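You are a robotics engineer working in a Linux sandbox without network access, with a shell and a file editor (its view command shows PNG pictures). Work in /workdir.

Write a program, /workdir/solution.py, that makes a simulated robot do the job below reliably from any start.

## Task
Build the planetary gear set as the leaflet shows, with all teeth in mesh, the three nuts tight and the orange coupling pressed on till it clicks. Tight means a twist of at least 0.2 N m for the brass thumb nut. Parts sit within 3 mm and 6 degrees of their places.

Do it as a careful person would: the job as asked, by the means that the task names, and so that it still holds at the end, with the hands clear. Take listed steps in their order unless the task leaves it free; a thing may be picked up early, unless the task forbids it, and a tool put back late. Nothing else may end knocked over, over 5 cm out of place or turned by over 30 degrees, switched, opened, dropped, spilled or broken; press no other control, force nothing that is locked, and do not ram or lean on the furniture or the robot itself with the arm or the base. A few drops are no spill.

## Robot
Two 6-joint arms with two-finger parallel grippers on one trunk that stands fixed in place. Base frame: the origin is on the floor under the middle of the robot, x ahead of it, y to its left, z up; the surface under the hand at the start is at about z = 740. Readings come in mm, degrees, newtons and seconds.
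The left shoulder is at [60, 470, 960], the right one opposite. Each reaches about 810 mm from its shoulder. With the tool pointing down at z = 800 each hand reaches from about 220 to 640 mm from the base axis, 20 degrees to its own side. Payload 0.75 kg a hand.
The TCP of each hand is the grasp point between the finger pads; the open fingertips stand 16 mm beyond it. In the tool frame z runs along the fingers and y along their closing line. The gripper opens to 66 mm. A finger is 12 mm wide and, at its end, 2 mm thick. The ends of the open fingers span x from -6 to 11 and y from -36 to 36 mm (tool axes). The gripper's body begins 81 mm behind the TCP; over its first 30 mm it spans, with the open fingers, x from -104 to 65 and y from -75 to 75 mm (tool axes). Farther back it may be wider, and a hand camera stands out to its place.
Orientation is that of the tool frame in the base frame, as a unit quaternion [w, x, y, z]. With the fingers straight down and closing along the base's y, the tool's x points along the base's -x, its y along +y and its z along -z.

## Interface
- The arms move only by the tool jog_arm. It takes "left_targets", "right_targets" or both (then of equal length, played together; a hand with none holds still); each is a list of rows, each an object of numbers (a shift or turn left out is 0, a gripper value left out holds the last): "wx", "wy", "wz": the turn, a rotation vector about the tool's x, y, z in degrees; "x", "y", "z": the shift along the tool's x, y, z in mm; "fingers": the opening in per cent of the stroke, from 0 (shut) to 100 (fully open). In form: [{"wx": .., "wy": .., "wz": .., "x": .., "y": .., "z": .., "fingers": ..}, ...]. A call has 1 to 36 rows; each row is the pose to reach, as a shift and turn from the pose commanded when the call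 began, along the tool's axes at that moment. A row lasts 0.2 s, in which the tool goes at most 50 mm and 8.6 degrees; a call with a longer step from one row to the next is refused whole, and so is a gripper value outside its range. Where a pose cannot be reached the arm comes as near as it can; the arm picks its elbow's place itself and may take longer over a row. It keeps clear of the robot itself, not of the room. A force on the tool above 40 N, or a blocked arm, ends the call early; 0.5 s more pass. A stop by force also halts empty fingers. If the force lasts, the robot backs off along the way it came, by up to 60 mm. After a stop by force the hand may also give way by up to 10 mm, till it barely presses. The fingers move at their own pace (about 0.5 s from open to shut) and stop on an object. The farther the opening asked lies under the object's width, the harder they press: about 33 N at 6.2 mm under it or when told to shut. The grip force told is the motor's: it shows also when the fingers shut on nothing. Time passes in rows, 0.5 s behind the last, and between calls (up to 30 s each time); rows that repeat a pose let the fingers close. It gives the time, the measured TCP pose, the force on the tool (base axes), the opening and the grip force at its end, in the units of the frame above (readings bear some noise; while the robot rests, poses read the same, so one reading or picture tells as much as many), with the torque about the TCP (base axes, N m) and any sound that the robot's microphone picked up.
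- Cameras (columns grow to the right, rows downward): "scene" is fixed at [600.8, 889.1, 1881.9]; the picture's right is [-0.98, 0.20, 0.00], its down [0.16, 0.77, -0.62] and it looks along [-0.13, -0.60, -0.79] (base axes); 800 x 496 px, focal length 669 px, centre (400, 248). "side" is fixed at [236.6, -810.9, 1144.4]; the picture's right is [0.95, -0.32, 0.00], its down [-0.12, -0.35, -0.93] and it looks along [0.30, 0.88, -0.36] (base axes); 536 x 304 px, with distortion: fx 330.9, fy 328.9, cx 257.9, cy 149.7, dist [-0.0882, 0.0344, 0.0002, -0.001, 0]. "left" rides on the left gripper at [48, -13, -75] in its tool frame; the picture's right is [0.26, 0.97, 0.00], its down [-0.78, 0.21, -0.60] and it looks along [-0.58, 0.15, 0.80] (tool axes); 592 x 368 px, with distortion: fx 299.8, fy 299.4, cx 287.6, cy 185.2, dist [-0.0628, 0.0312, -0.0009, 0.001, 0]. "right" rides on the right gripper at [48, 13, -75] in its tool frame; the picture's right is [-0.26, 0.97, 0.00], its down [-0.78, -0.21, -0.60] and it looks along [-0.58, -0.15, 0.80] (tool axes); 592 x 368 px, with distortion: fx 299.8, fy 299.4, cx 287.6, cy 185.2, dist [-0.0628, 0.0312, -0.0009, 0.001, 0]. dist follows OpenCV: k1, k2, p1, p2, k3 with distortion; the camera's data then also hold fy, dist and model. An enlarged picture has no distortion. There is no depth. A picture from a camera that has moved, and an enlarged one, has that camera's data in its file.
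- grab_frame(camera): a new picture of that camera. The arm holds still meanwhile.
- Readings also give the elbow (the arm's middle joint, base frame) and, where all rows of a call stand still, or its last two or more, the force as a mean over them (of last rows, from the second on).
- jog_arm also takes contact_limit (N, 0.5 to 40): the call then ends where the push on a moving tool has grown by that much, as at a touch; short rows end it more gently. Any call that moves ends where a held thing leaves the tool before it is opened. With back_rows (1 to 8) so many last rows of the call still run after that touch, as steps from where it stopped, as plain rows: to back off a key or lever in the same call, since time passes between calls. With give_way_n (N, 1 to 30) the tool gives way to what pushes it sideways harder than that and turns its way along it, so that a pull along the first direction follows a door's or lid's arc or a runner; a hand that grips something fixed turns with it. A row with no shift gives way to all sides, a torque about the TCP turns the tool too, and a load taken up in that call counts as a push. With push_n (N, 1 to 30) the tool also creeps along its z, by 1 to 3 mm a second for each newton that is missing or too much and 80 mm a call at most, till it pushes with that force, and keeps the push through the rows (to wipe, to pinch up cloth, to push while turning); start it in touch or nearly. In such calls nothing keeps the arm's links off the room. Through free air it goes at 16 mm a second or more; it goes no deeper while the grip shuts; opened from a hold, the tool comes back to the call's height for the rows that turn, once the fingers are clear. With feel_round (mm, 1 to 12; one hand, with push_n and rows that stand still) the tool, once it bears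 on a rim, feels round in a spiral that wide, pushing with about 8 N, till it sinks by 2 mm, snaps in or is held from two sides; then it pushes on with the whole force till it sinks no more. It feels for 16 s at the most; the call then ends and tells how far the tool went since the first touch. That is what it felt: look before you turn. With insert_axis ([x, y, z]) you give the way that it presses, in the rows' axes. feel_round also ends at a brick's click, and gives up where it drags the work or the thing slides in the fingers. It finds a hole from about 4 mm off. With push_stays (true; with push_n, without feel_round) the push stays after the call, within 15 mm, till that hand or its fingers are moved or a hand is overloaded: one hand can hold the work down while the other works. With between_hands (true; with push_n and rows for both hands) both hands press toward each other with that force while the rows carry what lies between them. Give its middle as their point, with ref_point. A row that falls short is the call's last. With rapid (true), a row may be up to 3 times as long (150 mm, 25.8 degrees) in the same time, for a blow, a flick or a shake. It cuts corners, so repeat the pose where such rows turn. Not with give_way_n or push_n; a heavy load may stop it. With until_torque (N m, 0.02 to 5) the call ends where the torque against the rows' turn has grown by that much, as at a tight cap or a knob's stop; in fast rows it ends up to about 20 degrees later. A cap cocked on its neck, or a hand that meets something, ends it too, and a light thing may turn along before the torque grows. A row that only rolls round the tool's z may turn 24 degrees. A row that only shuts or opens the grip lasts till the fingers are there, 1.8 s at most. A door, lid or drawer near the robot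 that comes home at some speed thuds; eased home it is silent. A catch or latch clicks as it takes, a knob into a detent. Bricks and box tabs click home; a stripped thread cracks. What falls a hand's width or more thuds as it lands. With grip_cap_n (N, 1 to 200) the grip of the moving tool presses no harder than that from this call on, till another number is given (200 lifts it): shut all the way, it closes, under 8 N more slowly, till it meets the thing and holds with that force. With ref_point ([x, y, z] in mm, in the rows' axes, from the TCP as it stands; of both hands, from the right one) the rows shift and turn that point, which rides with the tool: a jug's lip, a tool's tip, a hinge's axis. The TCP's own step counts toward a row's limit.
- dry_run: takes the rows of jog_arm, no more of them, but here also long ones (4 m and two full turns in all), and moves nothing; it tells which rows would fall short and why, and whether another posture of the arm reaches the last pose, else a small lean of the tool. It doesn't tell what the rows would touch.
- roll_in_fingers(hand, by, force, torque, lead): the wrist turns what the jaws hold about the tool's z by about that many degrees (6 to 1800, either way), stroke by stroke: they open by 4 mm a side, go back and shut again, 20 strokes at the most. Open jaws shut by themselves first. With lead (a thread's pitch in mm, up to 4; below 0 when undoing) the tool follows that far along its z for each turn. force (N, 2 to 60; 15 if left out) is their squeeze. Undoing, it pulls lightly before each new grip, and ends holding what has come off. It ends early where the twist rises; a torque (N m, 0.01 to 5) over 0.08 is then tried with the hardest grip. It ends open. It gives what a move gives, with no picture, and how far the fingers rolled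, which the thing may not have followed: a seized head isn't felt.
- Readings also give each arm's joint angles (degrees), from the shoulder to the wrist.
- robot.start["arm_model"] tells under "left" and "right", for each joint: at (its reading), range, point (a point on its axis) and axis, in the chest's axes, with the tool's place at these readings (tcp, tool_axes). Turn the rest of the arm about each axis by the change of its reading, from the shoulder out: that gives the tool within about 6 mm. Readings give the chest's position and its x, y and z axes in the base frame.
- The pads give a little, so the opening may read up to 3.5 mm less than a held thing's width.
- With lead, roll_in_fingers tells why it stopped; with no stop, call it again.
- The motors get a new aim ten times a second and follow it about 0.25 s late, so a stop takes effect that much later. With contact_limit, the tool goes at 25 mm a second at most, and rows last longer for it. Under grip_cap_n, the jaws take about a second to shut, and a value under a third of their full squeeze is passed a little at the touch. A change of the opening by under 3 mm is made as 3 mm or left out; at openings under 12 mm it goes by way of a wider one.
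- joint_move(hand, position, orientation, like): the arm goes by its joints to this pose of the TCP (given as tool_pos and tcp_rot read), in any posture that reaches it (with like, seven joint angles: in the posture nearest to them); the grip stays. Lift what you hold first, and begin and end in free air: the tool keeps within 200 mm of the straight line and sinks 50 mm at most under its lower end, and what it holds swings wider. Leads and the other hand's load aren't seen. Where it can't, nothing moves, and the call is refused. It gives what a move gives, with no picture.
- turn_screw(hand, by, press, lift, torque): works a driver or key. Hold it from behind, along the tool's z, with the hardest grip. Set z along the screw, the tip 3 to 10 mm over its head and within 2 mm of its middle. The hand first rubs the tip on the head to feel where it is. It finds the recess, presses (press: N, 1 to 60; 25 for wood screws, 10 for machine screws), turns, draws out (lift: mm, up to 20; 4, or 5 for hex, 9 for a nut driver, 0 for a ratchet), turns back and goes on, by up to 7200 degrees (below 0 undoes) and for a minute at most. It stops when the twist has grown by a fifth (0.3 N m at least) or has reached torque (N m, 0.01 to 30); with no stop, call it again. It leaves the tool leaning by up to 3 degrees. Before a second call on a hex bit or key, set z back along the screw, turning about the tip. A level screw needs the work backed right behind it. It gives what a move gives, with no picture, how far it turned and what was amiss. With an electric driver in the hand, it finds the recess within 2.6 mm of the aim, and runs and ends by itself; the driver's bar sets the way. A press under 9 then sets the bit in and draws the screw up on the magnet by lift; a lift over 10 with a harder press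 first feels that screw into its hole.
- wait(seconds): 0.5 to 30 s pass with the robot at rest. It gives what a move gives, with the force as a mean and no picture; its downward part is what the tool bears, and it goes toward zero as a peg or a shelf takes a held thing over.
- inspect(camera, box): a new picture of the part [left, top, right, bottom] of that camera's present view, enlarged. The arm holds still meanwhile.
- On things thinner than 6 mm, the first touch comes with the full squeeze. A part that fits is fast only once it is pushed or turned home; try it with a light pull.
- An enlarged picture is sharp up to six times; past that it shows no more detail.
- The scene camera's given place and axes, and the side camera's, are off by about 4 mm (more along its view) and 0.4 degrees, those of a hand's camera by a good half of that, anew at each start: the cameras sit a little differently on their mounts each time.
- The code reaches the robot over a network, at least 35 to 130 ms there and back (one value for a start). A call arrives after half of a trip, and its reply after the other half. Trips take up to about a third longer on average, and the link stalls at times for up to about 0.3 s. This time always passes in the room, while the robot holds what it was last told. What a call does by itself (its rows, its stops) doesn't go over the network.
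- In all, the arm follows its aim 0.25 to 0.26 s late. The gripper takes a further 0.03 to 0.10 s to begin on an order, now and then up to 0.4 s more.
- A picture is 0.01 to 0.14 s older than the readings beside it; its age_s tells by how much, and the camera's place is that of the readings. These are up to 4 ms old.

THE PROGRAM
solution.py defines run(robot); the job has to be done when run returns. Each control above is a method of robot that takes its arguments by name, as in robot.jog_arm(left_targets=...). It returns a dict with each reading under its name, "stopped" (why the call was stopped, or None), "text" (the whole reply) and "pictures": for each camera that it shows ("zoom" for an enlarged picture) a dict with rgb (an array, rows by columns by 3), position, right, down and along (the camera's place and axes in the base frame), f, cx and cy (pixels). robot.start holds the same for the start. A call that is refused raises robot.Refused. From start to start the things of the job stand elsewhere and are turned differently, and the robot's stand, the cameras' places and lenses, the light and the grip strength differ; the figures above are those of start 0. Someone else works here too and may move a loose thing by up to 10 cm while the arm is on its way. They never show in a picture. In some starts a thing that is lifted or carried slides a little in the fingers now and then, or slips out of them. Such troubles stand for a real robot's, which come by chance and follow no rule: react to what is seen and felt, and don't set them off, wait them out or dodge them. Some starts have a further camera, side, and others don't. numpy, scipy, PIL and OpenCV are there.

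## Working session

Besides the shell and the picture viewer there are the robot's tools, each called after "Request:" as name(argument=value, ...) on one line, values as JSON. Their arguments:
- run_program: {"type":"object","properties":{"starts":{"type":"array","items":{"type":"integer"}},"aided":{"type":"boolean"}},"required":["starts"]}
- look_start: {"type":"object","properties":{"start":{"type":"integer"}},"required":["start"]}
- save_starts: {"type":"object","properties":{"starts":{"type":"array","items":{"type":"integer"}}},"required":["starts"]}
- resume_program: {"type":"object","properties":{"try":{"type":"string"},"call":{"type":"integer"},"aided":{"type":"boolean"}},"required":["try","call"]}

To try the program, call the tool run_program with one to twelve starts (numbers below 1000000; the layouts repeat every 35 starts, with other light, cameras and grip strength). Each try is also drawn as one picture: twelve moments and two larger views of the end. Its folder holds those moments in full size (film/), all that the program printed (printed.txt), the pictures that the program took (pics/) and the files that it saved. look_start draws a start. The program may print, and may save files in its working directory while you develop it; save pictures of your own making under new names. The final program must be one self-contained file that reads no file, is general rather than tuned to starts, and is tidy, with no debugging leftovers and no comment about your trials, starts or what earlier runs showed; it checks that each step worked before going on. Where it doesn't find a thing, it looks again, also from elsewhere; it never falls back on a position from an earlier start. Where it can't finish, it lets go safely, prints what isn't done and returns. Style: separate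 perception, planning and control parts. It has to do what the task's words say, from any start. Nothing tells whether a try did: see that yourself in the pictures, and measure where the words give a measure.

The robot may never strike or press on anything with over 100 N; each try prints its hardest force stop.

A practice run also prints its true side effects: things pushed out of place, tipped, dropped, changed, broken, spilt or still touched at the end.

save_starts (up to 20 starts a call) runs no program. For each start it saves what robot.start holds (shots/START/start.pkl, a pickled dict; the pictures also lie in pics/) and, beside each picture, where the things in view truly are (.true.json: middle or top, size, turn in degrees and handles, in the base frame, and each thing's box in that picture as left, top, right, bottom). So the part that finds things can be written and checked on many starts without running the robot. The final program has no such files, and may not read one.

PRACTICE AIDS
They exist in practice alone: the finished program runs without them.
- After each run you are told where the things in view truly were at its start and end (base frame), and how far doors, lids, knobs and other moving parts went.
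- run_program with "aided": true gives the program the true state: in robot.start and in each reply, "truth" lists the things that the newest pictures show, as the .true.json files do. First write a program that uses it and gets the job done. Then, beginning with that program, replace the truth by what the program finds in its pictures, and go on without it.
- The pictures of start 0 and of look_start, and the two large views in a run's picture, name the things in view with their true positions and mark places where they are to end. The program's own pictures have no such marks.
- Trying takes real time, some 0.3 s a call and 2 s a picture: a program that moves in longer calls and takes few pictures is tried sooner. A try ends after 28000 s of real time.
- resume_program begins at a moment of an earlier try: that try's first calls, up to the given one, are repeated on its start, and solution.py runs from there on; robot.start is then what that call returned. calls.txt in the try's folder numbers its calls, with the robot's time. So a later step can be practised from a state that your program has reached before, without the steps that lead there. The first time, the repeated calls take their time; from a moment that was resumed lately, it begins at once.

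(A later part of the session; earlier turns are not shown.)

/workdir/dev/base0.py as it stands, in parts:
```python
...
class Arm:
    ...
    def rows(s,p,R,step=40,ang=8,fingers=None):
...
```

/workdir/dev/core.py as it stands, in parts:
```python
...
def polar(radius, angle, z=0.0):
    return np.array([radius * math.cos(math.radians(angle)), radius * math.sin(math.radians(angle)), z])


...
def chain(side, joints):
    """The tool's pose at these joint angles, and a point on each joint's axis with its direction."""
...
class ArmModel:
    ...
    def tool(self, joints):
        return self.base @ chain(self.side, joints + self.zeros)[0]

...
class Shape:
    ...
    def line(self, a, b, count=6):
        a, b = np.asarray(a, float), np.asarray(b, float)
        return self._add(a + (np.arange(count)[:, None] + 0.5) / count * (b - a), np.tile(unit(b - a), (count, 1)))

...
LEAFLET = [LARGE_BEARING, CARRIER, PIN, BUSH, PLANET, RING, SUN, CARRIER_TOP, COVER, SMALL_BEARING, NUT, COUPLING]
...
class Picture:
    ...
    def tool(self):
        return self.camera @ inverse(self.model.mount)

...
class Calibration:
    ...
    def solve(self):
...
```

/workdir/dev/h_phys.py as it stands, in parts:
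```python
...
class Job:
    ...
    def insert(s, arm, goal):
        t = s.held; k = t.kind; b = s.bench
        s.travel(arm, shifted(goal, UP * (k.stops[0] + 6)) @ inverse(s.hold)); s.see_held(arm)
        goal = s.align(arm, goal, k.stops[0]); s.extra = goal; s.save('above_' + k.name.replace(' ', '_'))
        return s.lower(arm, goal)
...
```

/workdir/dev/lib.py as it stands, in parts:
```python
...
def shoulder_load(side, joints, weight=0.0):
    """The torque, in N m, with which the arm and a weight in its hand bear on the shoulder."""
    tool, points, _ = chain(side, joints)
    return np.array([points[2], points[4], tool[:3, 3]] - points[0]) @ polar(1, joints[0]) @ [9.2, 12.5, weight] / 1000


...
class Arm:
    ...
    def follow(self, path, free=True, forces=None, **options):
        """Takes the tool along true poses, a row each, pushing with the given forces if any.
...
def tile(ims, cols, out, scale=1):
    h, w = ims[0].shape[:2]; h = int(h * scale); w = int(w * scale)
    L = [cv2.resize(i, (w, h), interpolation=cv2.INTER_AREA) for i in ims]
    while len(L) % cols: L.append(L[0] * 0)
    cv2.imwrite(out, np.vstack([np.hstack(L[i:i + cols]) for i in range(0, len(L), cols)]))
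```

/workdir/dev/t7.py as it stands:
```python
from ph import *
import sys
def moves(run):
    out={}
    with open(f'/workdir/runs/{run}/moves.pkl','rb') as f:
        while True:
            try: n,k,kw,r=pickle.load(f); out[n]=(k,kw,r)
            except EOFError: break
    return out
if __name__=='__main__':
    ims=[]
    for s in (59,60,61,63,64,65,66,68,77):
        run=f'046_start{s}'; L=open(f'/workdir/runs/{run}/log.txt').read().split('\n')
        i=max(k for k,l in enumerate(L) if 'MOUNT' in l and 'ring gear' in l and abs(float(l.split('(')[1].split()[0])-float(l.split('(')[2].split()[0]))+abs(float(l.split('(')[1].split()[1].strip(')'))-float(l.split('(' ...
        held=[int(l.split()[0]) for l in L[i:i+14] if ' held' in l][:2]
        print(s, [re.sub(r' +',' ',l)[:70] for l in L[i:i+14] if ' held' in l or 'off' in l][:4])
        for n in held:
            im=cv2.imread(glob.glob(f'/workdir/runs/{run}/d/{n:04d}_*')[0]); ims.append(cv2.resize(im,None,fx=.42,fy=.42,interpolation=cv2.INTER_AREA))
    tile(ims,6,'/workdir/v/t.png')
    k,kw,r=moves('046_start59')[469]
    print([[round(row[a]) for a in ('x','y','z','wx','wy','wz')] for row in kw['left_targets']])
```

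```bash
cd /workdir; for s in 60 63 64 65 66 68 77; do echo "== $s" $(grep -E "^ *[0-9]+ +[0-9.]+ +asm" runs/046_start$s/log.txt | sed -E 's/.*\[(.*)\].*/\1/' | awk '{printf "%.1f ", sqrt($1*$1+$2*$2)}'); done; W=100 dev/seg 046_start65 'thumb nut' 'sink|work|seated|MISH|MOUNT|roll|STOP|loose|gripped'
```

```text
== 60 0.5 0.6 0.3 0.5 0.2 0.4 0.3 0.1 0.3 0.2 0.5 0.3 0.1 0.2 0.2 0.1 0.2 0.6 0.1 0.4 0.3 0.7 0.4 0.1 0.4 0.4 0.4
== 63 0.6 0.1 0.1 0.1 0.9 0.1 0.3 0.2 0.2 0.1 0.1 0.3 0.2 0.4 0.5 0.1 0.3 0.7 1.4 0.4 0.5 0.7
== 64 1.4 0.6 0.5 0.1 0.4 0.1 0.2 0.1 0.5 0.1 0.1 0.2 0.1 0.4 0.2 0.5 0.6 0.2 0.8 1.4 0.3 0.6
== 65 0.2 0.4 0.1 0.2 0.4 0.1 0.1 0.2 0.1 0.1 0.2 0.4 0.4 0.3 0.4 0.4 0.4 1.7 1.5 1.5
== 66 0.3 0.1 0.0 0.1 0.2 0.2 0.1 0.2 0.2 0.1 0.2 0.3 0.1 0.5 0.2 0.2 0.1 0.5 0.3 0.2 0.5 0.6
== 68 0.2 0.0 0.1 0.1 0.5 0.3 0.3 0.1 0.3 0.2 0.2 0.1 0.1 0.1 0.7 0.3 0.1 0.2 0.2 0.5 0.6 0.0 0.2
== 77 0.4 0.1 0.2 0.1 0.3 0.2 0.2 0.2 0.1 0.1 0.2 0.5 0.1 0.7 0.3 0.3 0.1 0.2 0.1 0.6 0.6 0.1 0.3
700 MOUNT left thumb nut (539 430) cost 0.3 head -5 lean 0 -> (388 187)
702 loose 0.70 [-0.5 0.8 0. -0. -0. -0.]
706 gripped w 24.4 F 31.5 err [0.3 -0.3 0.1]
712 sink 5.5 [0.7 0.3 7.2 -0. 0.1 0.] F [0.2 0.8 7.9]
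717 seated 0.93 n80 [0.4 0.3 6.1 0.1 0. -0.]
721 seated 0.94 n80 [0.5 0.2 5.3 0.1 -0. -0.]
725 seated 0.92 n80 [0.5 0. 4.5 -0.1 -0.3 0.]
729 seated 0.88 n80 [0.6 0. 3.6 -0.2 -0.1 -0.]
733 seated 0.92 n80 [0.4 0.2 2.6 0.1 0.1 -0.]
737 seated 0.91 n80 [0.5 0.1 1.8 0. -0.1 -0.]
738 roll 155 Tz 0.04 w 24.6 False
739 roll 145 Tz 0.09 w 24.6 False
742 seated 0.89 n80 [0.4 0.1 0.9 0. -0.1 -0.]
744 roll 155 Tz 0.32 w 24.4 False
745 !! STOP stopped in row 26 (left hand): the held thing left the tool; the commanded pose is now t
746 roll 145 Tz 0.03 w 0.0 True
747 roll 2 Tz 0.05 w 0.0 False
748 roll 2 Tz 0.06 w 0.0 False
749 roll 2 Tz 0.04 w 0.0 False
750 roll 2 Tz -0.02 w 0.0 False
751 roll 2 Tz 0.06 w 0.0 False
752 roll 2 Tz 0.03 w 0.0 False
754 !! STOP stopped in row 8 (left hand): the force on the tool passed its limit at 56 N (the readin
757 seated 0.77 n12 [0.5 0.7 1.1 0.4 0.9 -0.]
759 roll 155 Tz -0.1 w 0.0 False
760 roll 145 Tz 0.09 w 0.0 False
763 seated 0.89 n80 [1.1 0.2 0.2 0.2 0.1 0.]
766 roll 155 Tz 0.13 w 20.6 True
767 roll 2 Tz 0.37 w 20.4 False
768 roll 2 Tz 0.53 w 20.4 False
769 roll 2 Tz 0.05 w 16.9 False
777 seated 0.87 n80 [2.6 0.7 0.8 0.5 0.2 -0.]
780 seated 0.89 n80 [0.4 0.1 0.4 0. 0.2 0.]
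780 MOUNT left thumb nut (611 440) cost 0.3 head -3 lean 0 -> (335 87)
782 loose 0.65 [-0.1 1.3 -0. -0. -0. 0.]
785 gripped w 24.4 F 31.5 err [0.4 -0.1 -0.3]
791 sink 5.5 [0.4 -0.3 6.9 -0. -0.4 -0.1] F [1.2 -1. 8.2]
796 seated 0.91 n80 [0.2 0.5 6.4 -0.2 -0.1 -0.1]
800 seated 0.90 n80 [0.9 -0.1 6.7 -0.2 -0.2 0.]
804 seated 0.91 n80 [0.5 -0. 5.1 -0.5 -0.2 0.]
809 seated 0.92 n80 [0.6 -0.1 4.1 -0.4 -0.1 -0.]
813 seated 0.92 n80 [0.2 0.3 3.2 -0.2 -0. -0.]
817 seated 0.92 n80 [0.6 0. 2.6 -0.2 -0.1 0.]
821 seated 0.90 n80 [0.3 0.2 1.2 -0.3 -0.1 -0.]
823 roll 155 Tz -0.11 w 24.6 True
824 roll 2 Tz 0.25 w 24.6 False
825 roll 2 Tz 0.31 w 24.8 False
826 roll 2 Tz 0.33 w 24.8 False
834 seated 0.81 n80 [0.1 0.3 0.9 0.1 -0.6 -0.]
834 MOUNT left thumb nut (371 1) cost 4.4 head -41 lean 0 -> (449 88)
836 loose 0.75 [1. 0.5 0.2 -0. -0. 0.]
839 gripped w 24.4 F 31.2 err [-0.1 0.8 -1.]
849 sink 5.5 [-0.3 -1.5 6.6 -0.3 -0.1 -0.2] F [1.8 -2.1 5.4]
854 seated 0.93 n80 [0.7 -0.7 6.1 -0.1 0. -0.2]
859 seated 0.92 n80 [0.6 -0.7 5.3 -0.1 -0.1 -0.2]
864 seated 0.85 n80 [0.7 -0.9 4.4 -0.1 -0. 0.]
869 seated 0.85 n80 [0.6 -0.5 3.3 0.1 0.3 -0.]
874 seated 0.88 n80 [0.8 -0.7 2.7 -0.1 -0.2 0.]
879 seated 0.90 n80 [0.7 -0.7 1.8 0. 0. -0.]
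881 roll 155 Tz 0.08 w 24.6 False
882 roll 145 Tz 0.05 w 24.6 False
885 seated 0.89 n80 [0.7 -0.7 1. -0.1 -0.1 0.]
887 roll 155 Tz 0.23 w 24.4 False
888 !! STOP stopped in row 22 (left hand): the held thing left the tool; the commanded pose is now t
889 roll 145 Tz 0.01 w 0.0 True
890 roll 2 Tz 0.07 w 0.0 False
891 roll 2 Tz 0.04 w 0.0 False
892 roll 2 Tz 0.02 w 0.0 False
893 roll 2 Tz 0.03 w 0.0 False
894 roll 2 Tz 0.0 w 0.0 False
895 roll 2 Tz 0.04 w 0.0 False
897 !! STOP stopped in row 8 (left hand): the force on the tool passed its limit at 54 N (the readin
900 seated 0.84 n14 [-0.4 -0.1 2. 0.5 0.5 0.]
901 !! STOP stopped in row 20 (left hand): the force on the tool passed its limit at 42 N (the readi
902 roll 155 Tz -0.05 w 0.0 False
903 roll 145 Tz 0.02 w 0.0 False
906 seated 0.90 n67 [0.4 -1.3 0. 0.2 -0.1 0.]
908 roll 155 Tz 0.02 w 0.0 False
909 roll 145 Tz 0.0 w 0.0 False
912 seated 0.86 n16 [0.1 -0.1 1.4 1.3 0.2 -0.]
915 roll 155 Tz 0.05 w 0.0 False
916 roll 145 Tz 0.03 w 0.0 False
919 seated 0.90 n80 [1.5 -0.1 1.1 0.3 -0.3 -0.]
922 roll 155 Tz -0.01 w 0.0 False
923 roll 145 Tz 0.03 w 0.0 False
926 seated 0.90 n16 [0.1 -0.2 1.6 1.2 -0.2 0.]
928 !! MISHAP the nut does not come tight
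932 MOUNT left thumb nut (450 88) cost 0.6 head -59 lean 0 -> (450 88)
934 seated 0.74 n80 [0.5 -0.8 0.7 0.1 0.1 -0.]
934 loose 0.74 [0.2 -0.7 -1. -1.1 0.3 -0.]
937 gripped w 24.4 F 31.0 err [-0.1 0.6 -0.9]
940 !! STOP stopped in row 7 (left hand): the held thing left the tool; the commanded pose is now th
942 !! STOP stopped in row 9 (left hand): the force on the tool passed its limit at 52 N (the readin
945 seated 0.00 n0 [1.1 -2.5 0.5 0.3 -0.1 0.]
945 !! MISHAP the nut is not on its stud
949 MOUNT left thumb nut (450 87) cost 0.8 head -74 lean 0 -> (449 89)
951 seated 0.71 n80 [-0.2 -1.3 0.2 0.3 -0.3 0.]
951 loose 0.71 [0.7 -0.8 0.5 0. -0.2 0.]
954 gripped w 24.4 F 31.0 err [0.3 0.2 -0.9]
957 !! STOP stopped in row 6 (left hand): the held thing left the tool; the commanded pose is now th
959 !! STOP stopped in row 9 (left hand): the force on the tool passed its limit at 56 N (the readin
962 seated 0.29 n32 [-0.1 -0.3 12.3 0.6 -0.3 -0.]
962 !! MISHAP the nut is not on its stud
966 MOUNT left thumb nut (452 86) cost 0.8 head -14 lean 0 -> (449 89)
968 seated 0.22 n80 [-0. 0.7 15.7 -0.9 0.1 -0.]
968 loose 0.22 [-1.8 4.6 15.2 -0.9 0.3 0.]
968 !! MISHAP the thumb nut is not where it was
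```

```bash
cd /workdir; for s in 60 63 64 66 68 77; do echo "== $s grip $(grep -m1 gripped runs/046_start$s/log.txt | awk '{print $7}')"; dev/seg 046_start$s 'thumb nut' 'seated|MISH|MOUNT|roll|STOP' | awk '/MOUNT/{printf "\n  "} /seated/{gsub(/[\[\]]/,""); printf "h%s ", $7} /roll/{printf "r%s:%s%s%s ", $3,$5,($7<23?"(w"$7")":""),($8=="True"?"*":"")} /STOP/{printf "STOP "} /MISH/{printf "[%s] ",$0}'; echo; done; W=130 dev/seg 046_start77 'thumb nut' . | grep -B16 -A8 "slipped" | head -60
```

```text
== 60 grip 32.8

  h5.9 h5.3 h4.5 h3.5 h2.5 h1.9 r155:0.03 r145:0.02 h0.7 r155:-0.13* r2:0.19 r2:0.28 r2:0.37 h0.6 
  h5.9 h4.9 h4.1 h3.3 h2.3 h1.4 r155:0.01 r145:0.0 h0.7 r155:-0.09* r2:0.24 r2:0.35 r2:0.32 h0.8 
  h5.8 h5. h4.1 h3. h2.2 h1.7 r155:0.07 r145:0.09 h1. r155:0.27 r145:-0.12* r2:0.22 r2:0.46 r2:0.43 h-0.2 
== 63 grip 33.2

  h6.2 h5.2 h4.2 h3.4 h2.7 h1.5 r155:0.06 r145:0.05 h0.7 r155:0.22 STOP r145:0.01(w0.0)* r2:0.01(w0.0) r2:-0.04(w0.0) r2:0.03(w0.0) r2:-0.03(w0.0) r2:-0.04(w0.0) r2:0.02(w0.0) STOP h-0.6 STOP r155:-0.02(w0.0) r145:0.04(w0.0) h1. r155:0.03(w0.0) r145:0.08(w0.0) h0.9 [840 !! MISHAP the nut is not on its stud] 
  h-0.7 STOP h0.1 STOP r155:0.05(w1.9)* r2:0.07(w0.0) r2:0.04(w0.0) r2:0.07(w0.0) r2:0.01(w0.0) r2:-0.01(w0.0) r2:0.04(w0.0) h0.7 STOP r155:0.08(w17.8)* r2:0.01(w0.0) r2:-0.03(w0.0) r2:-0.05(w0.0) r2:-0.03(w0.0) r2:0.07(w0.0) r2:-0.01(w0.0) h0.7 STOP r155:0.03(w0.0)* r2:-0.04(w0.0) r2:0.0(w0.0) r2:-0.05(w0.0) r2:0.05(w0.0) r2:0.0(w0.0) r2:0.0(w0.0) h0.5 r155:-0.13* r2:0.23 r2:0.33 r2:0.39 h0.1 
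  h6.3 h5.5 h4.9 h3.8 h2.9 h2.2 h1. r155:-0.17* r2:0.16 r2:0.32 r2:0.3 h0.2 
  h6.7 h5.8 h4.9 h4. h3.1 h2.1 h1.5 r155:0.11 r145:-0.12* r2:0.27 r2:0.38 r2:0.32 h0.4 
== 64 grip 32.7

  h6.4 h5.7 h4.6 h3.9 h3.1 h2.1 h1.3 r155:0.2 r145:0.03* r2:0.3 r2:0.25 r2:0.16 h0.7 
  h6.5 h5.7 h4.9 h4. h2.8 h1.8 r155:0.04 r145:0.03 h1.2 r155:0.17 STOP r145:-0.01(w0.0)* r2:0.05(w0.0) r2:-0.02(w0.0) r2:0.06(w0.0) r2:-0.01(w0.0) r2:0.05(w0.0) r2:0.04(w0.0) STOP h0.5 r155:-0.11* r2:0.2 r2:0.22 r2:0.23 r2:0.36 h0.8 
  h6.3 h5.7 h4.8 h3.4 h3.2 h1.4 r155:0.0 r145:-0.05 h1.4 r155:-0.2* r2:0.17 r2:0.25 r2:0.28 r2:0.44 h0. 
== 66 grip 33.6

  h6.5 h5.7 h4.7 h3.9 h3. h2.3 h1.2 r155:-0.08* r2:0.18 r2:0.33 r2:0.36 h0.8 
  h6. h5.3 h4.3 h3.6 h2.4 h1.6 r155:-0.01 r145:0.05 h0.9 r155:-0.1* r2:0.25 r2:0.3 r2:0.34 h0.6 
  h6.3 h5.4 h4.6 h3.5 h2.6 h1.7 r155:0.03 r145:0.03 h1. r155:0.21 STOP r145:0.03(w0.0)* r2:0.02(w0.0) r2:0.01(w0.0) r2:0.0(w0.0) r2:0.02(w0.0) r2:0.01(w0.0) r2:0.0(w0.0) STOP h1.1 STOP r155:-0.05(w0.0)* r2:0.05(w0.0) r2:-0.02(w0.0) r2:-0.01(w0.0) r2:0.04(w0.0) r2:0.02(w0.0) r2:0.0(w0.0) h2.6 r155:0.05(w0.0) r145:0.03(w0.0) h0.6 r155:-0.13* r2:0.19 r2:0.29 r2:0.33 h0.3 
== 68 grip 32.9

  h5.8 h5. h4.2 h3.5 h2.6 h1.5 r155:0.04 r145:0.08 h0.9 r155:0.22 r145:0.21 h0.2 r155:-0.21* r2:0.11 r2:0.31 r2:0.36 h0.4 
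  h6.1 h5.5 h4.6 h3.6 h2.9 h1.9 r155:0.05 r145:0.05 h1.1 r155:-0.18* r2:0.23 r2:0.25 r2:0.28 r2:0.38 h0.8 
  h5.9 h5.2 h4.1 h3.3 h2.5 h1.5 r155:0.09 r145:0.02 h0.7 r155:0.23 r145:0.25 h0.3 r155:-0.1* r2:0.2 r2:0.36 r2:0.39 h1. 
== 77 grip 33.0

  h6.3 h5.5 h4.4 h3.4 h2.6 h1.6 r155:0.06 r145:0.07 h1.1 r155:-0.06* r2:0.26 r2:0.3 r2:0.34 h0.9 
  STOP [742 !! MISHAP the thumb nut slipped out of the fingers] 
  h6.2 STOP h5.9 h5.3 h4.3 STOP h4.1 STOP h4. STOP h4. [803 !! MISHAP the nut does not run down its stud] 
  h4.2 h4.1 h2.8 h2. h1.3 r155:0.02 r145:-0.11* r2:0.22 r2:0.31 r2:0.36 h0.5 
  h5. h3.9 h3.4 h2.3 h1.3 r155:0.09 r145:0.02 h0.8 r155:0.06 r145:-0.01 h-0.5 r155:-0.14* r2:0.23 r2:0.36 r2:0.39 h0.1 
706 seated 0.88 n80 [0. -0.1 3.4 0. -0. -0.]
711 seated 0.89 n80 [-0.2 -0.1 2.6 -0. 0.2 0.]
716 seated 0.89 n80 [0.1 -0.1 1.6 0. -0. -0.]
718 roll 155 Tz 0.06 w 24.5 False
719 roll 145 Tz 0.07 w 24.5 False
722 seated 0.90 n80 [-0. -0.1 1.1 -0.3 -0.1 0.]
725 roll 155 Tz -0.06 w 24.5 True
726 roll 2 Tz 0.26 w 24.5 False
727 roll 2 Tz 0.3 w 24.5 False
728 roll 2 Tz 0.34 w 24.5 False
735 asm 0.87 n40 [-0.6 0.2 -0.3]
736 seated 0.73 n80 [0.2 -0.1 0.9 0.3 -1.1 0.]
736 MOUNT left thumb nut (399 29) cost 0.4 head -67 lean 0 -> (497 220)
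738 loose 0.76 [0.8 -0.8 0. -0. 0. -0.]
741 gripped w 24.5 F 32.9 err [0.3 0.9 -2.]
742 !! STOP stopped in row 6 (left hand): the held thing left the tool; the commanded pose is now the measured one
742 !! MISHAP the thumb nut slipped out of the fingers
746 MOUNT left thumb nut (398 30) cost 0.4 head -67 lean 0 -> (497 220)
748 loose 0.72 [0. 0.1 0.2 -0. -0. 0.]
752 gripped w 24.3 F 32.8 err [0.1 -2.1 0.1]
754 held 0.90 n75 [-0.5 0.6 0.1 0.5 0.1 -0.]
756 held 0.90 n75 [0. 0. 0. 0.1 -0.1 -0.]
757 align [-0. 1.4 17.8 0.2 -0.1 -0.] asm 0.61 n221 [0.5 -0.6 0.3]
759 align [0.3 -0.5 15.3 0. -0. -0.] asm 0.59 n223 [0.4 -0.4 0.4]
760 sink 5.5 [-0.1 0.5 9.1 0. -0. -0.] F [1.5 -0.4 9.1]
```

```bash
cd /workdir; W=150 dev/lg 046_start77 760 830 | grep -v "^$" | head -40; python - <<'E'
import sys; sys.path.insert(0,'/workdir/dev')
from t7 import *
m=moves('046_start77')
for n in range(761,800):
    if n in m:
        k,kw,r=m[n]; rows=kw.get('left_targets',[{}]); print(n,k,len(rows),{a:round(b,1) for a,b in rows[-1].items()}, r['left_tool_pos'], r['left_wrist_force'], r['left_torque'], r['left_gripper_width'], r['left_joint angles'][1:4:2], r['left_joint angles'][-1])
E
```

```text
 760 1210.2 sink 5.5 [-0.1 0.5 9.1 0. -0. -0.] F [1.5 -0.4 9.1]
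 761 1210.2 held 0.93 n75 [0. 0. -0. 0.1 -0. 0.]
 762 1214.3 ! work 1.5 4 [-0.6 1.1 6. 0.3 0.1 -0.5] F [-3.3 2.4 6.5]
 763 1215.1 sink 5.5 [-0.6 1.1 6. 0.3 0.1 -0.5] F [-2. 0.8 6.7]
 768 1223.4 seated 0.89 n80 [0.8 0.2 6.2 -0.4 0.3 -0.]
 770 1227.3 !! STOP stopped in row 5 (left hand): the held thing left the tool; the commanded pose is now the measured one
 774 1229.9 seated 0.84 n62 [0.4 0.3 5.9 -0.3 0.2 0.]
 779 1241.9 seated 0.85 n80 [0.9 0.2 5.3 -0.5 0.3 0.]
 784 1251.2 seated 0.85 n80 [0.8 0.4 4.3 -0.3 0.2 0.]
 786 1254.9 !! STOP stopped in row 5 (left hand): the held thing left the tool; the commanded pose is now the measured one
 790 1257.5 seated 0.87 n63 [0.5 0.4 4.1 -0.2 -0. 0.]
 792 1263.5 !! STOP stopped in row 5 (left hand): the held thing left the tool; the commanded pose is now the measured one
 796 1266.3 seated 0.85 n63 [0.4 0.5 4. -0.3 -0.3 -0.]
 798 1272.3 !! STOP stopped in row 5 (left hand): the held thing left the tool; the commanded pose is now the measured one
 802 1275.3 seated 0.85 n62 [0.4 0.4 4. -0.5 -0.4 -0.]
 803 1279.4 !! MISHAP the nut does not run down its stud
 807 1285.6 MOUNT left thumb nut (498 220) cost 0.3 head -30 lean 0 -> (498 219)
 809 1287.8 seated 0.81 n80 [0.8 0.3 4.2 0.1 -1.5 -0.]
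 809 1287.8 loose 0.81 [0.1 0.5 -0.4 0.6 -1. -0.]
 812 1292.0 gripped w 24.5 F 32.6 err [0.4 -0.3 -0.6]
 813 1292.0 held 0.92 n76 [-0.6 0.5 0.3 0.4 1.6 -0.]
 818 1299.9 seated 0.85 n80 [0.8 -0.1 4.1 -0.8 0.3 -0.]
 823 1308.8 seated 0.87 n80 [0.8 0.3 2.8 -0.4 0.2 0.]
 828 1318.0 seated 0.87 n80 [0.7 0.3 2. -0.3 0.3 -0.]
762 jog_arm 17 {'x': 2.5, 'y': 0.0, 'z': 2.0, 'wx': -0.0, 'wy': 0.7, 'wz': -0.1} [500.3, 219.0, 856.5] [-3.3, 2.4, 6.5] [-0.07, -0.1, -0.04] 24.5 [36.4, 75.0] -3.3
763 jog_arm 1 {'x': -2.4, 'y': 0.6, 'z': -2.1, 'wx': -0.0, 'wy': -0.8, 'wz': -0.1} [500.3, 219.0, 856.5] [-2.0, 0.8, 6.7] [0.03, 0.15, -0.05] 24.5 [36.4, 75.0] -3.3
764 jog_arm 2 {'x': -1.6, 'y': -0.3, 'z': -2.9, 'wx': 0.0, 'wy': -0.1, 'wz': 0.5} [500.3, 219.0, 856.5] [-7.6, 4.6, 4.4] [0.26, -0.06, -0.01] 24.5 [36.5, 75.0] -3.3
765 jog_arm 8 {'wz': np.float64(154.6)} [497.0, 219.8, 855.7] [-9.3, 5.0, 4.2] [-0.07, 0.04, 0.05] 25.1 [36.5, 75.1] -157.4
766 jog_arm 15 {'wz': np.float64(-316.0)} [501.0, 219.7, 854.6] [-2.7, 1.7, 1.1] [0.01, 0.11, 0.02] 34.0 [36.6, 75.0] 157.4
769 jog_arm 2 {'x': 4.0, 'y': 2.1, 'z': -10.4, 'wx': 0.4, 'wy': 0.5, 'wz': 0.8} [501.4, 217.3, 860.5] [-6.0, 3.9, -1.3] [-0.15, -0.2, -0.01] 34.0 [36.7, 73.8] 157.8
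770 jog_arm 15 {'wz': 316.0} [492.6, 203.8, 860.6] [2.8, -0.9, 1.4] [-0.05, 0.0, 0.06] 21.5 [36.6, 73.9] 74.4
771 jog_arm 2 {'x': -0.6, 'y': -2.9, 'z': -4.6, 'wx': 0.7, 'wy': -0.2, 'wz': 0.1} [494.2, 202.3, 863.5] [-6.9, 3.6, -1.8] [-0.12, -0.2, -0.01] 21.1 [36.6, 73.3] 74.4
772 jog_arm 5 {'wz': np.float64(-83.4)} [497.2, 199.9, 863.7] [9.7, -5.3, -1.2] [0.03, 0.19, -0.07] 34.0 [36.6, 73.3] 157.1
775 jog_arm 15 {'x': -9.6, 'y': -15.5, 'z': 4.2, 'wx': 0.3, 'wy': -0.6, 'wz': 0.7} [501.2, 218.3, 857.0] [5.9, -3.0, -1.3] [-0.07, 0.03, 0.03] 34.0 [36.6, 74.7] 155.7
776 jog_arm 15 {'wz': 316.0} [500.3, 219.8, 856.8] [-1.1, -0.2, 0.0] [0.07, 0.19, 0.03] 24.9 [36.6, 74.7] -159.8
777 jog_arm 15 {'wz': np.float64(-318.4)} [500.4, 219.9, 857.5] [-2.3, 1.8, -2.1] [-0.04, -0.06, 0.01] 33.8 [36.6, 74.6] 157.5
780 jog_arm 3 {'x': 2.3, 'y': 1.9, 'z': 0.7, 'wx': 0.1, 'wy': 0.3, 'wz': 0.4} [501.5, 218.0, 858.6] [1.5, -1.2, 0.6] [0.06, 0.23, 0.01] 33.8 [36.6, 74.4] 157.8
781 jog_arm 15 {'wz': 316.0} [499.7, 220.0, 856.8] [-2.2, 2.1, 0.0] [0.24, 0.27, -0.03] 24.9 [36.6, 74.7] -157.6
782 jog_arm 15 {'wz': np.float64(-316.1)} [501.0, 217.0, 859.0] [-7.1, 3.6, -1.5] [-0.07, -0.25, -0.02] 33.8 [36.6, 74.3] 157.4
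785 jog_arm 4 {'x': -0.2, 'y': -0.9, 'z': 1.0, 'wx': 0.0, 'wy': 0.0, 'wz': 0.4} [502.2, 216.4, 859.1] [-4.3, 1.5, -0.4] [-0.14, -0.03, 0.04] 33.8 [36.6, 74.3] 157.6
786 jog_arm 15 {'wz': 316.0} [494.5, 204.6, 859.4] [2.8, -1.9, 1.7] [-0.05, 0.12, 0.02] 22.0 [36.6, 74.3] 82.9
787 jog_arm 2 {'x': -0.2, 'y': -3.1, 'z': -4.6, 'wx': 0.7, 'wy': -0.1, 'wz': 0.1} [496.1, 203.3, 862.1] [-6.4, 3.6, -2.2] [-0.06, -0.24, -0.01] 21.7 [36.6, 73.7] 82.9
788 jog_arm 5 {'wz': np.float64(-75.0)} [497.9, 201.8, 862.3] [2.6, -1.1, -3.4] [-0.01, 0.11, -0.1] 33.8 [36.5, 73.7] 157.1
791 jog_arm 14 {'x': -10.0, 'y': -13.6, 'z': 4.9, 'wx': 0.2, 'wy': -1.2, 'wz': 0.8} [503.3, 217.1, 860.5] [2.9, -1.9, -0.3] [-0.14, -0.15, 0.08] 33.6 [36.6, 74.0] 156.0
792 jog_arm 15 {'wz': 316.0} [493.6, 205.2, 859.8] [2.8, -2.5, 1.3] [-0.03, 0.1, 0.03] 21.7 [36.5, 74.2] 77.9
793 jog_arm 2 {'x': -0.4, 'y': -3.0, 'z': -4.6, 'wx': 0.7, 'wy': -0.1, 'wz': 0.1} [494.0, 204.3, 861.3] [-5.0, 3.6, -3.5] [-0.06, -0.26, -0.02] 21.5 [36.5, 73.9] 77.9
794 jog_arm 5 {'wz': np.float64(-80.1)} [496.7, 200.5, 861.6] [6.4, -4.3, -5.2] [-0.07, 0.18, -0.17] 34.8 [36.5, 73.9] 156.4
797 jog_arm 14 {'x': -9.2, 'y': -14.2, 'z': 5.0, 'wx': 0.5, 'wy': -0.9, 'wz': 1.7} [502.8, 217.4, 860.0] [5.7, -3.1, 1.0] [0.02, 0.16, 0.0] 34.4 [36.5, 74.2] 155.2
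798 jog_arm 15 {'wz': 316.0} [491.7, 205.3, 858.7] [-0.6, -0.6, 1.6] [-0.08, -0.05, 0.05] 21.9 [36.5, 74.5] 71.3
799 jog_arm 2 {'x': -0.7, 'y': -2.9, 'z': -4.6, 'wx': 0.7, 'wy': -0.2, 'wz': 0.1} [492.8, 203.7, 861.1] [-1.9, 0.8, -0.1] [0.05, 0.24, 0.09] 21.9 [36.5, 74.0] 71.3
```

```bash
cd /workdir/dev; cat > fs.py <<'E'
from lib import *
import pickle, sys
np.set_printoptions(linewidth=200, suppress=True, precision=2)
def load(run):
    out=[]
    with open(f'/workdir/runs/{run}/follow.pkl','rb') as f:
        while True:
            try: out.append(pickle.load(f))
            except EOFError: return out
if __name__=='__main__':
  for s in (60,61,63,64,65,66,68,77):
    D=load(f'046_start{s}'); side=max(('left','right'),key=lambda x:sum(d['side']==x for d in D))
    D=[d for d in D if d['side']==side and d['free'] and not d['forces'] and not d['stopped'] and d['tracked'] and d['held'] not in ('ring gear','housing cover')]
    e=np.array([d['err'] for d in D]); dq=np.array([d['got']-d['cmd'] for d in D]); goal=np.array([d['goal'] for d in D]); cmd=np.array([d['cmd'] for d in D]); got=np.array([d['got'] for d in D])
    load_=np.array([shoulder_load(side,g) for g in goal]); sag=np.array([[0,0.139*l+0.06,0.35,0,0,0] for l in load_])+np.array([d['sag'] for d in D])
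    way=np.sign(cmd-goal+sag); miss=got-goal; rows=np.array([d['rows'] for d in D])
    print(s,side,len(D),'err rms xy %.2f z %.2f p95 %.1f'%(np.sqrt((e[:,:2]**2).sum(1).mean()),e[:,2].std(),np.percentile(np.linalg.norm(e,axis=1),95)),'| overshoot long',(miss*way)[rows>5].mean(0)[:3],'short',(miss*way)[rows<=5].mean(0)[:3],'sd',miss.std(0)[:3],'fr',D[-1]['fr'][:3], 'sag sd',np.array([d['sag'] for d in D]).std(0)[:3])
E
python fs.py; cd ..; W=120 dev/lg 046_start77 506 523
```

```text
60 right 145 err rms xy 0.90 z 1.01 p95 2.5 | overshoot long [ 0.02 -0.01  0.06] short [-0.02  0.02 -0.01] sd [0.09 0.15 0.24] fr [ 0.05 -0.02  0.05] sag sd [0.05 0.09 0.16]
61 right 168 err rms xy 1.37 z 1.26 p95 3.2 | overshoot long [ 0.01 -0.02  0.12] short [0.02 0.02 0.03] sd [0.11 0.23 0.41] fr [0.   0.05 0.06] sag sd [0.05 0.13 0.25]
63 right 173 err rms xy 1.19 z 1.22 p95 3.2 | overshoot long [-0.   -0.01  0.06] short [-0.02  0.02  0.05] sd [0.11 0.17 0.3 ] fr [ 0.07  0.02 -0.05] sag sd [0.05 0.11 0.19]
64 left 188 err rms xy 1.11 z 1.07 p95 2.6 | overshoot long [0.02 0.   0.09] short [-0.01  0.01  0.01] sd [0.1  0.18 0.28] fr [-0.02  0.08  0.03] sag sd [0.04 0.11 0.16]
65 left 235 err rms xy 0.99 z 1.07 p95 2.6 | overshoot long [ 0.01 -0.    0.02] short [0.   0.02 0.03] sd [0.08 0.16 0.25] fr [-0.04 -0.02  0.1 ] sag sd [0.05 0.12 0.21]
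66 left 198 err rms xy 0.98 z 0.86 p95 2.2 | overshoot long [ 0.01 -0.    0.04] short [-0.01 -0.01  0.01] sd [0.1  0.15 0.23] fr [0.02 0.08 0.02] sag sd [0.08 0.09 0.13]
68 left 181 err rms xy 1.37 z 1.20 p95 3.4 | overshoot long [0.05 0.02 0.08] short [-0.02 -0.01  0.01] sd [0.15 0.19 0.3 ] fr [0.11 0.02 0.07] sag sd [0.1  0.09 0.19]
77 left 182 err rms xy 1.20 z 1.04 p95 2.9 | overshoot long [0.02 0.01 0.04] short [ 0.01 -0.    0.01] sd [0.1  0.19 0.34] fr [ 0.02 -0.01  0.13] sag sd [0.05 0.09 0.2 ]
 506 794.7 held 0.76 n172 [0.1 0.4 -0.3 0.2 0.1 0.1]
 508 799.4 held 0.78 n172 [0. -0.1 -0.3 0. -0.1 -0.]
 509 799.4 align [0.6 -1.9 61.2 0.2 -0.1 -0.6] asm 0.64 n198 [0.2 -0.1 0.1] carrier 0.62 61.3
 511 800.8 align [-0.2 -0.1 59.7 0. -0.2 -0.] asm 0.64 n203 [0.1 -0.1 0.3] carrier 0.63 61.1
 512 802.7 sink 48.0 [-0.2 0.1 47.8 -0. -0.3 0.1] F [1.4 -1.6 2.3]
 513 802.7 held 0.75 n172 [-0. 0.1 0.1 0. -0. -0.]
 515 805.5 align [0.2 -0.9 14.4 -0.3 -0.2 -0.1] asm 0.66 n244 [0.1 0.1 0.2] carrier 0.52 61.2
 517 806.5 align [0.8 0.9 11.9 0.2 -0. 0.1] asm 0.67 n245 [0.1 0.1 0.4] carrier 0.52 61.0
 519 807.5 align [1.2 0.8 10.3 0.3 -0. 0.1] asm 0.70 n239 [0.1 -0.1 0.3] carrier 0.50 61.1
 521 808.7 align [0.8 -0.8 11.6 0. 0. -0.] asm 0.68 n242 [0. -0.1 0.1] carrier 0.56 61.3
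 522 810.7 sink 0.7 [-0.2 -2.8 6.9 -0.7 0.3 0.1] F [2.2 -0.7 14.8]
 523 810.7 held 0.76 n121 [0.1 0.1 0.3 0.5 -0.4 0.1]
```

```bash
cd /workdir; cat src/b_kinematics.py; sed -n 1,60p src/a_geometry.py
```

```text
# ======================================================================== the arms' geometry

TABLE = 740.0
DOWN = np.diag([-1.0, 1.0, -1.0])                  # the tool with its fingers straight down
POINTING = np.array([[0, 0, 1.0], [0, 1, 0], [-1, 0, 0]])
SHOULDERS = {'left': np.array([60.0, 470.0, 960.0]), 'right': np.array([60.0, -470.0, 960.0])}
UPPER_ARM, FOREARM, HAND = np.array([59.55, 0.0, 300.0]), 300.0, 199.73
JOINT_LOW, JOINT_HIGH = np.array([-150, -90, 19, -120, 9, -165]), np.array([150, 69, 150, 120, 122, 165])
MOUNTS = {'left': twist_pose([47.79, -12.69, -74.18, -31.146, -23.974, 72.444]),      # the cameras, in the tool's frame
          'right': twist_pose([47.63, 12.66, -75.35, -25.665, -33.362, 100.802])}
STROKE, TIP = 66.0, 16.0                           # the gripper's opening; the fingertips beyond the TCP


def chain(side, joints):
    """The tool's pose at these joint angles, and a point on each joint's axis with its direction."""
    shoulder, waist = SHOULDERS[side], about_z(joints[0])
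    upper = waist @ about_y(joints[1])
    elbow = shoulder + upper @ UPPER_ARM
    fore = upper @ about_y(joints[2] - 90) @ about_x(joints[3])
    wrist = elbow + fore[:, 0] * FOREARM
    hand = fore @ about_y(joints[4]) @ about_x(joints[5])
    points = np.array([shoulder, shoulder, elbow, elbow, wrist, wrist])
    axes = np.array([UP, waist[:, 1], waist[:, 1], fore[:, 0], fore[:, 1], hand[:, 0]])
    return pose(hand @ POINTING, wrist + hand[:, 0] * HAND), points, axes


def solve_joints(side, tool):
    """Joint angles for a pose of the tool; beyond the arm's reach, those of the stretched arm."""
    x, y, z = tool[:3, 3] - tool[:3, 2] * HAND - SHOULDERS[side]
    upper, bend = math.hypot(*UPPER_ARM), math.atan2(UPPER_ARM[0], UPPER_ARM[2])
    span = min(max(math.hypot(x, y, z), 20.0), upper + FOREARM - 1e-6)
    lift = math.acos((upper ** 2 + span ** 2 - FOREARM ** 2) / (2 * upper * span)) + math.atan2(z, math.hypot(x, y))
    inner = math.acos((upper ** 2 + FOREARM ** 2 - span ** 2) / (2 * upper * FOREARM))
    arm = np.degrees([math.atan2(y, x), math.pi / 2 - bend - lift, math.pi - inner + bend])
    m = (about_z(arm[0]) @ about_y(arm[1] + arm[2] - 90)).T @ tool[:3, :3] @ POINTING.T
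    wrist = [math.atan2(m[1, 0], -m[2, 0]), math.acos(min(max(m[0, 0], -1), 1)), math.atan2(m[0, 1], m[0, 2])]
    return np.r_[arm, np.degrees(wrist)]


def within_limits(joints):
    return bool(np.all(joints > JOINT_LOW) and np.all(joints < JOINT_HIGH))


def shoulder_load(side, joints, weight=0.0):
    """The torque, in N m, with which the arm and a weight in its hand bear on the shoulder."""
    tool, points, _ = chain(side, joints)
    return np.array([points[2], points[4], tool[:3, 3]] - points[0]) @ polar(1, joints[0]) @ [9.2, 12.5, weight] / 1000


def trunk_gap(tool):
    """How far the gripper stays in front of the space that the robot keeps free round its own body."""
    points = apply(tool, Gripper.UNDERSIDE[:10])
    return float(np.min(points[:, 0] - np.interp(points[:, 2], (820, 980), (188, 110))))


def leaning(heading, lean=0.0):
    """The tool with its camera's side away from heading and its fingers leaning toward heading."""
    return about_z(heading) @ about_y(-lean) @ DOWN


def twists_at(frame, points, axes):
    """Twists, in this frame, of turning by one degree about each of the axes."""
    shifts = np.radians(np.cross(axes, frame[:3, 3] - points))
    return np.hstack([shifts @ frame[:3, :3], axes @ frame[:3, :3]]).T


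def twists_from(frame, other):
    """The matrix that takes a small twist in the other frame to the same motion in this frame."""
    shifts = np.vstack([frame[:3, :3].T @ other[:3, :3], np.zeros((3, 3))])
    return np.hstack([shifts, twists_at(frame, other[:3, 3], other[:3, :3].T)])


class ArmModel:
    """Where an arm's tool and camera truly are: errors of its base, its joints' zeros and its camera's mount."""

    SPREAD = np.array([5, 5, 2, 0.4, 0.4, 0.4, 1, 1, 1.5, 3, 3, 3, 2, 2, 2, 0.25, 0.25, 0.25])

    def __init__(self, side):
        self.side = side
        self.adopt(np.zeros(18))

    def adopt(self, errors):
        shoulder = pose(position=SHOULDERS[self.side])
        self.errors, self.zeros = errors, errors[6:12]
        self.base = shoulder @ twist_pose(errors[:6]) @ inverse(shoulder)
        self.mount = MOUNTS[self.side] @ twist_pose(errors[12:])

    def tool(self, joints):
        return self.base @ chain(self.side, joints + self.zeros)[0]

    def joints_for(self, tool):
        return solve_joints(self.side, inverse(self.base) @ tool) - self.zeros

    def reaches(self, tool):
        joints = self.joints_for(tool)
        return within_limits(joints) and within_limits(joints + self.zeros) and trunk_gap(chain(self.side, joints)[0]) > 0

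    def sensitivity(self, joints, frame):
        """How each error moves the camera, as twists in the given frame."""
        tool, points, axes = chain(self.side, joints + self.zeros)
        return np.hstack([twists_from(frame, pose(position=SHOULDERS[self.side])),
                          twists_at(frame, apply(self.base, points), axes @ self.base[:3, :3].T),
                          twists_from(frame, self.base @ tool @ self.mount)])
"""Builds the planetary gear set with two soft arms and their hand cameras.

Parts of the file: geometry, the parts' shapes, perception, planning, control, and the job itself.
Lengths are in mm and angles in degrees unless a name says otherwise. A pose is a 4 x 4 matrix.
"""
import collections
import copy
import functools
import itertools
import math
import re

import cv2
import numpy as np
from scipy.spatial import ConvexHull, cKDTree
from scipy.spatial.transform import Rotation

cv2.setNumThreads(1)

# ======================================================================== geometry

UP = np.array([0.0, 0.0, 1.0])


def turn(vector):
    """Rotation matrix of a rotation vector given in degrees."""
    return cv2.Rodrigues(np.radians(np.asarray(vector, float)))[0]


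def turn_vector(matrix):
    """Rotation vector, in degrees, of a rotation matrix."""
    return Rotation.from_matrix(matrix).as_rotvec(degrees=True)


def about_x(angle):
    return turn([angle, 0, 0])


def about_y(angle):
    return turn([0, angle, 0])


def about_z(angle):
    return turn([0, 0, angle])


def pose(rotation=None, position=(0, 0, 0)):
    matrix = np.eye(4)
    if rotation is not None:
        matrix[:3, :3] = rotation
    matrix[:3, 3] = position
    return matrix


def inverse(matrix):
    return pose(matrix[:3, :3].T, -matrix[:3, :3].T @ matrix[:3, 3])


def apply(matrix, points):
    return np.asarray(points, float) @ matrix[:3, :3].T + matrix[:3, 3]
```

```bash
cd /workdir/dev; cat > fs2.py <<'E'
from fs import *
np.set_printoptions(linewidth=220, suppress=True, precision=3)
rows=[]
for s in (59,60,61,62,63,64,65,66,68,69,77):
    D=load(f'046_start{s}')
    for side in ('left','right'):
        prev=None
        for d in [d for d in D if d['side']==side]:
            if prev is not None and d['free'] and not d['forces'] and not d['stopped'] and d['tracked'] and np.linalg.norm(d['err'])<9:
                q=d['got']; tool,pts,axes=chain(side,q); out=polar(1,q[0])
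                l2=shoulder_load(side,d['goal']); sag=np.array([0,0.139*l2+0.06,0.35,0,0,0])+d['sag']
                fr=np.maximum(np.array([0.12,0.315+0.062*abs(l2),0.3,0.1,0.25,0.15])+d['fr'],0.03)
                way=(d['cmd']-d['goal']+sag)/fr
                arm=lambda p,j:(p-pts[j])@out/1000
                rows.append(dict(s=s,side=side,y=d['got']-d['cmd'],way=way,moved=d['got']-prev['got'],q=q,held=d['held'],rows=d['rows'],n=d['n'],miss=d['got']-d['goal'],
                  e2=arm(pts[2],1),w2=arm(pts[4],1),t2=arm(tool[:3,3],1),w3=arm(pts[4],2),t3=arm(tool[:3,3],2),t5=arm(tool[:3,3],4)))
            prev=d
pickle.dump(rows,open('/tmp/rows.pkl','wb'))
W={k.name:k.weight for k in LEAFLET}
def fit(j,feats,names,sel,percase=True):
    R=[r for r in rows if sel(r) and abs(r['way'][j])>0.98]
    X=np.array([feats(r,np.sign(r['way'][j])) for r in R],float); y=np.array([r['y'][j] for r in R])
    cases=sorted({(r['s'],r['side']) for r in R}); 
    def ls(X):
        w=np.ones(len(y))
        for _ in range(8):
            c=np.linalg.solve((X*w[:,None]).T@X+1e-3*np.eye(X.shape[1]),(X*w[:,None]).T@y); e=y-X@c; w=1/(1+(e/0.25)**2)
        return c,e
    c,e=ls(X); print('joint',j,len(R),'now sd %.3f'%np.std([r['miss'][j] for r in R]),'fit sd %.3f mad %.3f'%(e.std(),np.median(abs(e))*1.48),dict(zip(names,c.round(3))))
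    O=np.array([[(r['s'],r['side'])==k for k in cases] for r in R],float); w=np.array([np.sign(r['way'][j]) for r in R])
    c2,e2=ls(np.hstack([X,O,O*w[:,None]])); n=len(names)
    print('   per-arm offsets: sd %.3f mad %.3f'%(e2.std(),np.median(abs(e2))*1.48),'sag sd %.2f fr sd %.2f'%(c2[n:n+len(cases)].std(),c2[n+len(cases):].std()))
    return R,e2
if __name__=='__main__':
    light=lambda r:r['held'] not in ('ring gear','housing cover','planet carrier','sun gear shaft')
    fit(0,lambda r,w:[1,w,w*r['t2']],['1','w','w*t2'],light)
    fit(1,lambda r,w:[1,r['e2'],r['w2'],r['t2'],w,w*r['e2'],w*r['w2']],['1','e','w2','t2','w','w*e','w*w2'],light)
    R,e=fit(2,lambda r,w:[1,r['w3'],r['t3'],w,w*r['w3'],w*r['t3']],['1','w3','t3','w','w*w3','w*t3'],light)
    m=np.array([r['moved'][2]*np.sign(r['way'][2]) for r in R]); w=np.array([np.sign(r['way'][2]) for r in R])
    for lo,hi in ((-99,-1),(-1,-.02),(-.02,.02),(.02,.2),(.2,.5),(.5,1),(1,3),(3,99)):
        k=(m>lo)&(m<=hi); print(lo,hi,k.sum(),'over %.2f sd %.2f'%((e*w)[k].mean(),e[k].std()))
    fit(3,lambda r,w:[1,w],['1','w'],light); fit(4,lambda r,w:[1,r['t5'],w],['1','t5','w'],light); fit(5,lambda r,w:[1,w],['1','w'],light)
E
python fs2.py
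```

```text
joint 0 972 now sd 0.124 fit sd 0.112 mad 0.087 {'1': np.float64(-0.01), 'w': np.float64(0.014), 'w*t2': np.float64(-0.2)}
   per-arm offsets: sd 0.091 mad 0.075 sag sd 0.08 fr sd 0.04
joint 1 1462 now sd 0.174 fit sd 0.163 mad 0.124 {'1': np.float64(0.104), 'e': np.float64(0.991), 'w2': np.float64(0.629), 't2': np.float64(1.15), 'w': np.float64(-0.382), 'w*e': np.float64(-1.538), 'w*w2': np.float64(-0.1)}
   per-arm offsets: sd 0.142 mad 0.115 sag sd 0.09 fr sd 0.04
joint 2 1206 now sd 0.362 fit sd 0.323 mad 0.194 {'1': np.float64(0.054), 'w3': np.float64(1.665), 't3': np.float64(-0.352), 'w': np.float64(-0.315), 'w*w3': np.float64(-0.259), 'w*t3': np.float64(0.612)}
   per-arm offsets: sd 0.296 mad 0.175 sag sd 0.12 fr sd 0.06
-99 -1 188 over 0.13 sd 0.45
-1 -0.02 21 over 0.12 sd 0.41
-0.02 0.02 4 over 0.03 sd 0.14
0.02 0.2 47 over -0.05 sd 0.18
0.2 0.5 164 over -0.00 sd 0.18
0.5 1 214 over 0.04 sd 0.20
1 3 174 over 0.07 sd 0.29
3 99 394 over 0.01 sd 0.28
joint 3 1105 now sd 0.206 fit sd 0.187 mad 0.135 {'1': np.float64(0.011), 'w': np.float64(0.007)}
   per-arm offsets: sd 0.163 mad 0.118 sag sd 0.12 fr sd 0.03
joint 4 1315 now sd 0.293 fit sd 0.226 mad 0.187 {'1': np.float64(0.044), 't5': np.float64(1.95), 'w': np.float64(-0.041)}
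   per-arm offsets: sd 0.218 mad 0.171 sag sd 0.06 fr sd 0.03
joint 5 1116 now sd 0.298 fit sd 0.258 mad 0.206 {'1': np.float64(-0.02), 'w': np.float64(0.006)}
   per-arm offsets: sd 0.223 mad 0.169 sag sd 0.16 fr sd 0.05
```

```bash
cd /workdir/dev; cat > fs3.py <<'E'
from fs import *
np.set_printoptions(linewidth=220, suppress=True, precision=2)
rows=pickle.load(open('/tmp/rows.pkl','rb'))
light=lambda r:r['held'] not in ('ring gear','housing cover','planet carrier','sun gear shaft')
ims=[]
for s,side in ((65,'left'),(61,'right'),(77,'left')):
    R=[r for r in rows if r['s']==s and r['side']==side and light(r)]
    for j in (1,2,4):
        im=np.full((300,440,3),255,np.uint8); q=np.array([r['q'][j] for r in R]); y=np.array([r['y'][j] for r in R])
        lo,hi=np.percentile(q,(3,97)); c=np.median(y)
        for g in np.arange(-3,4,.5): cv2.line(im,(0,int(150-(g-c)*100)),(440,int(150-(g-c)*100)),(225,225,225)); cv2.putText(im,'%.1f'%g,(0,int(150-(g-c)*100)),0,.35,(0,0,0))
        for r in R:
            w=r['way'][j]; col=(0,0,255) if w>.98 else (255,0,0) if w<-.98 else (0,170,0)
            cv2.circle(im,(int(20+400*(r['q'][j]-lo)/(hi-lo)),int(150-(r['y'][j]-c)*100)),2 if r['rows']<=5 else 3,col,-1 if r['rows']<=5 else 1)
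        cv2.putText(im,f'{s} j{j} {lo:.0f}..{hi:.0f}',(200,12),0,.45,(0,0,0)); ims.append(im)
tile(ims,3,'/workdir/v/t.png')
E
python fs3.py
```

```text
(no output)
```

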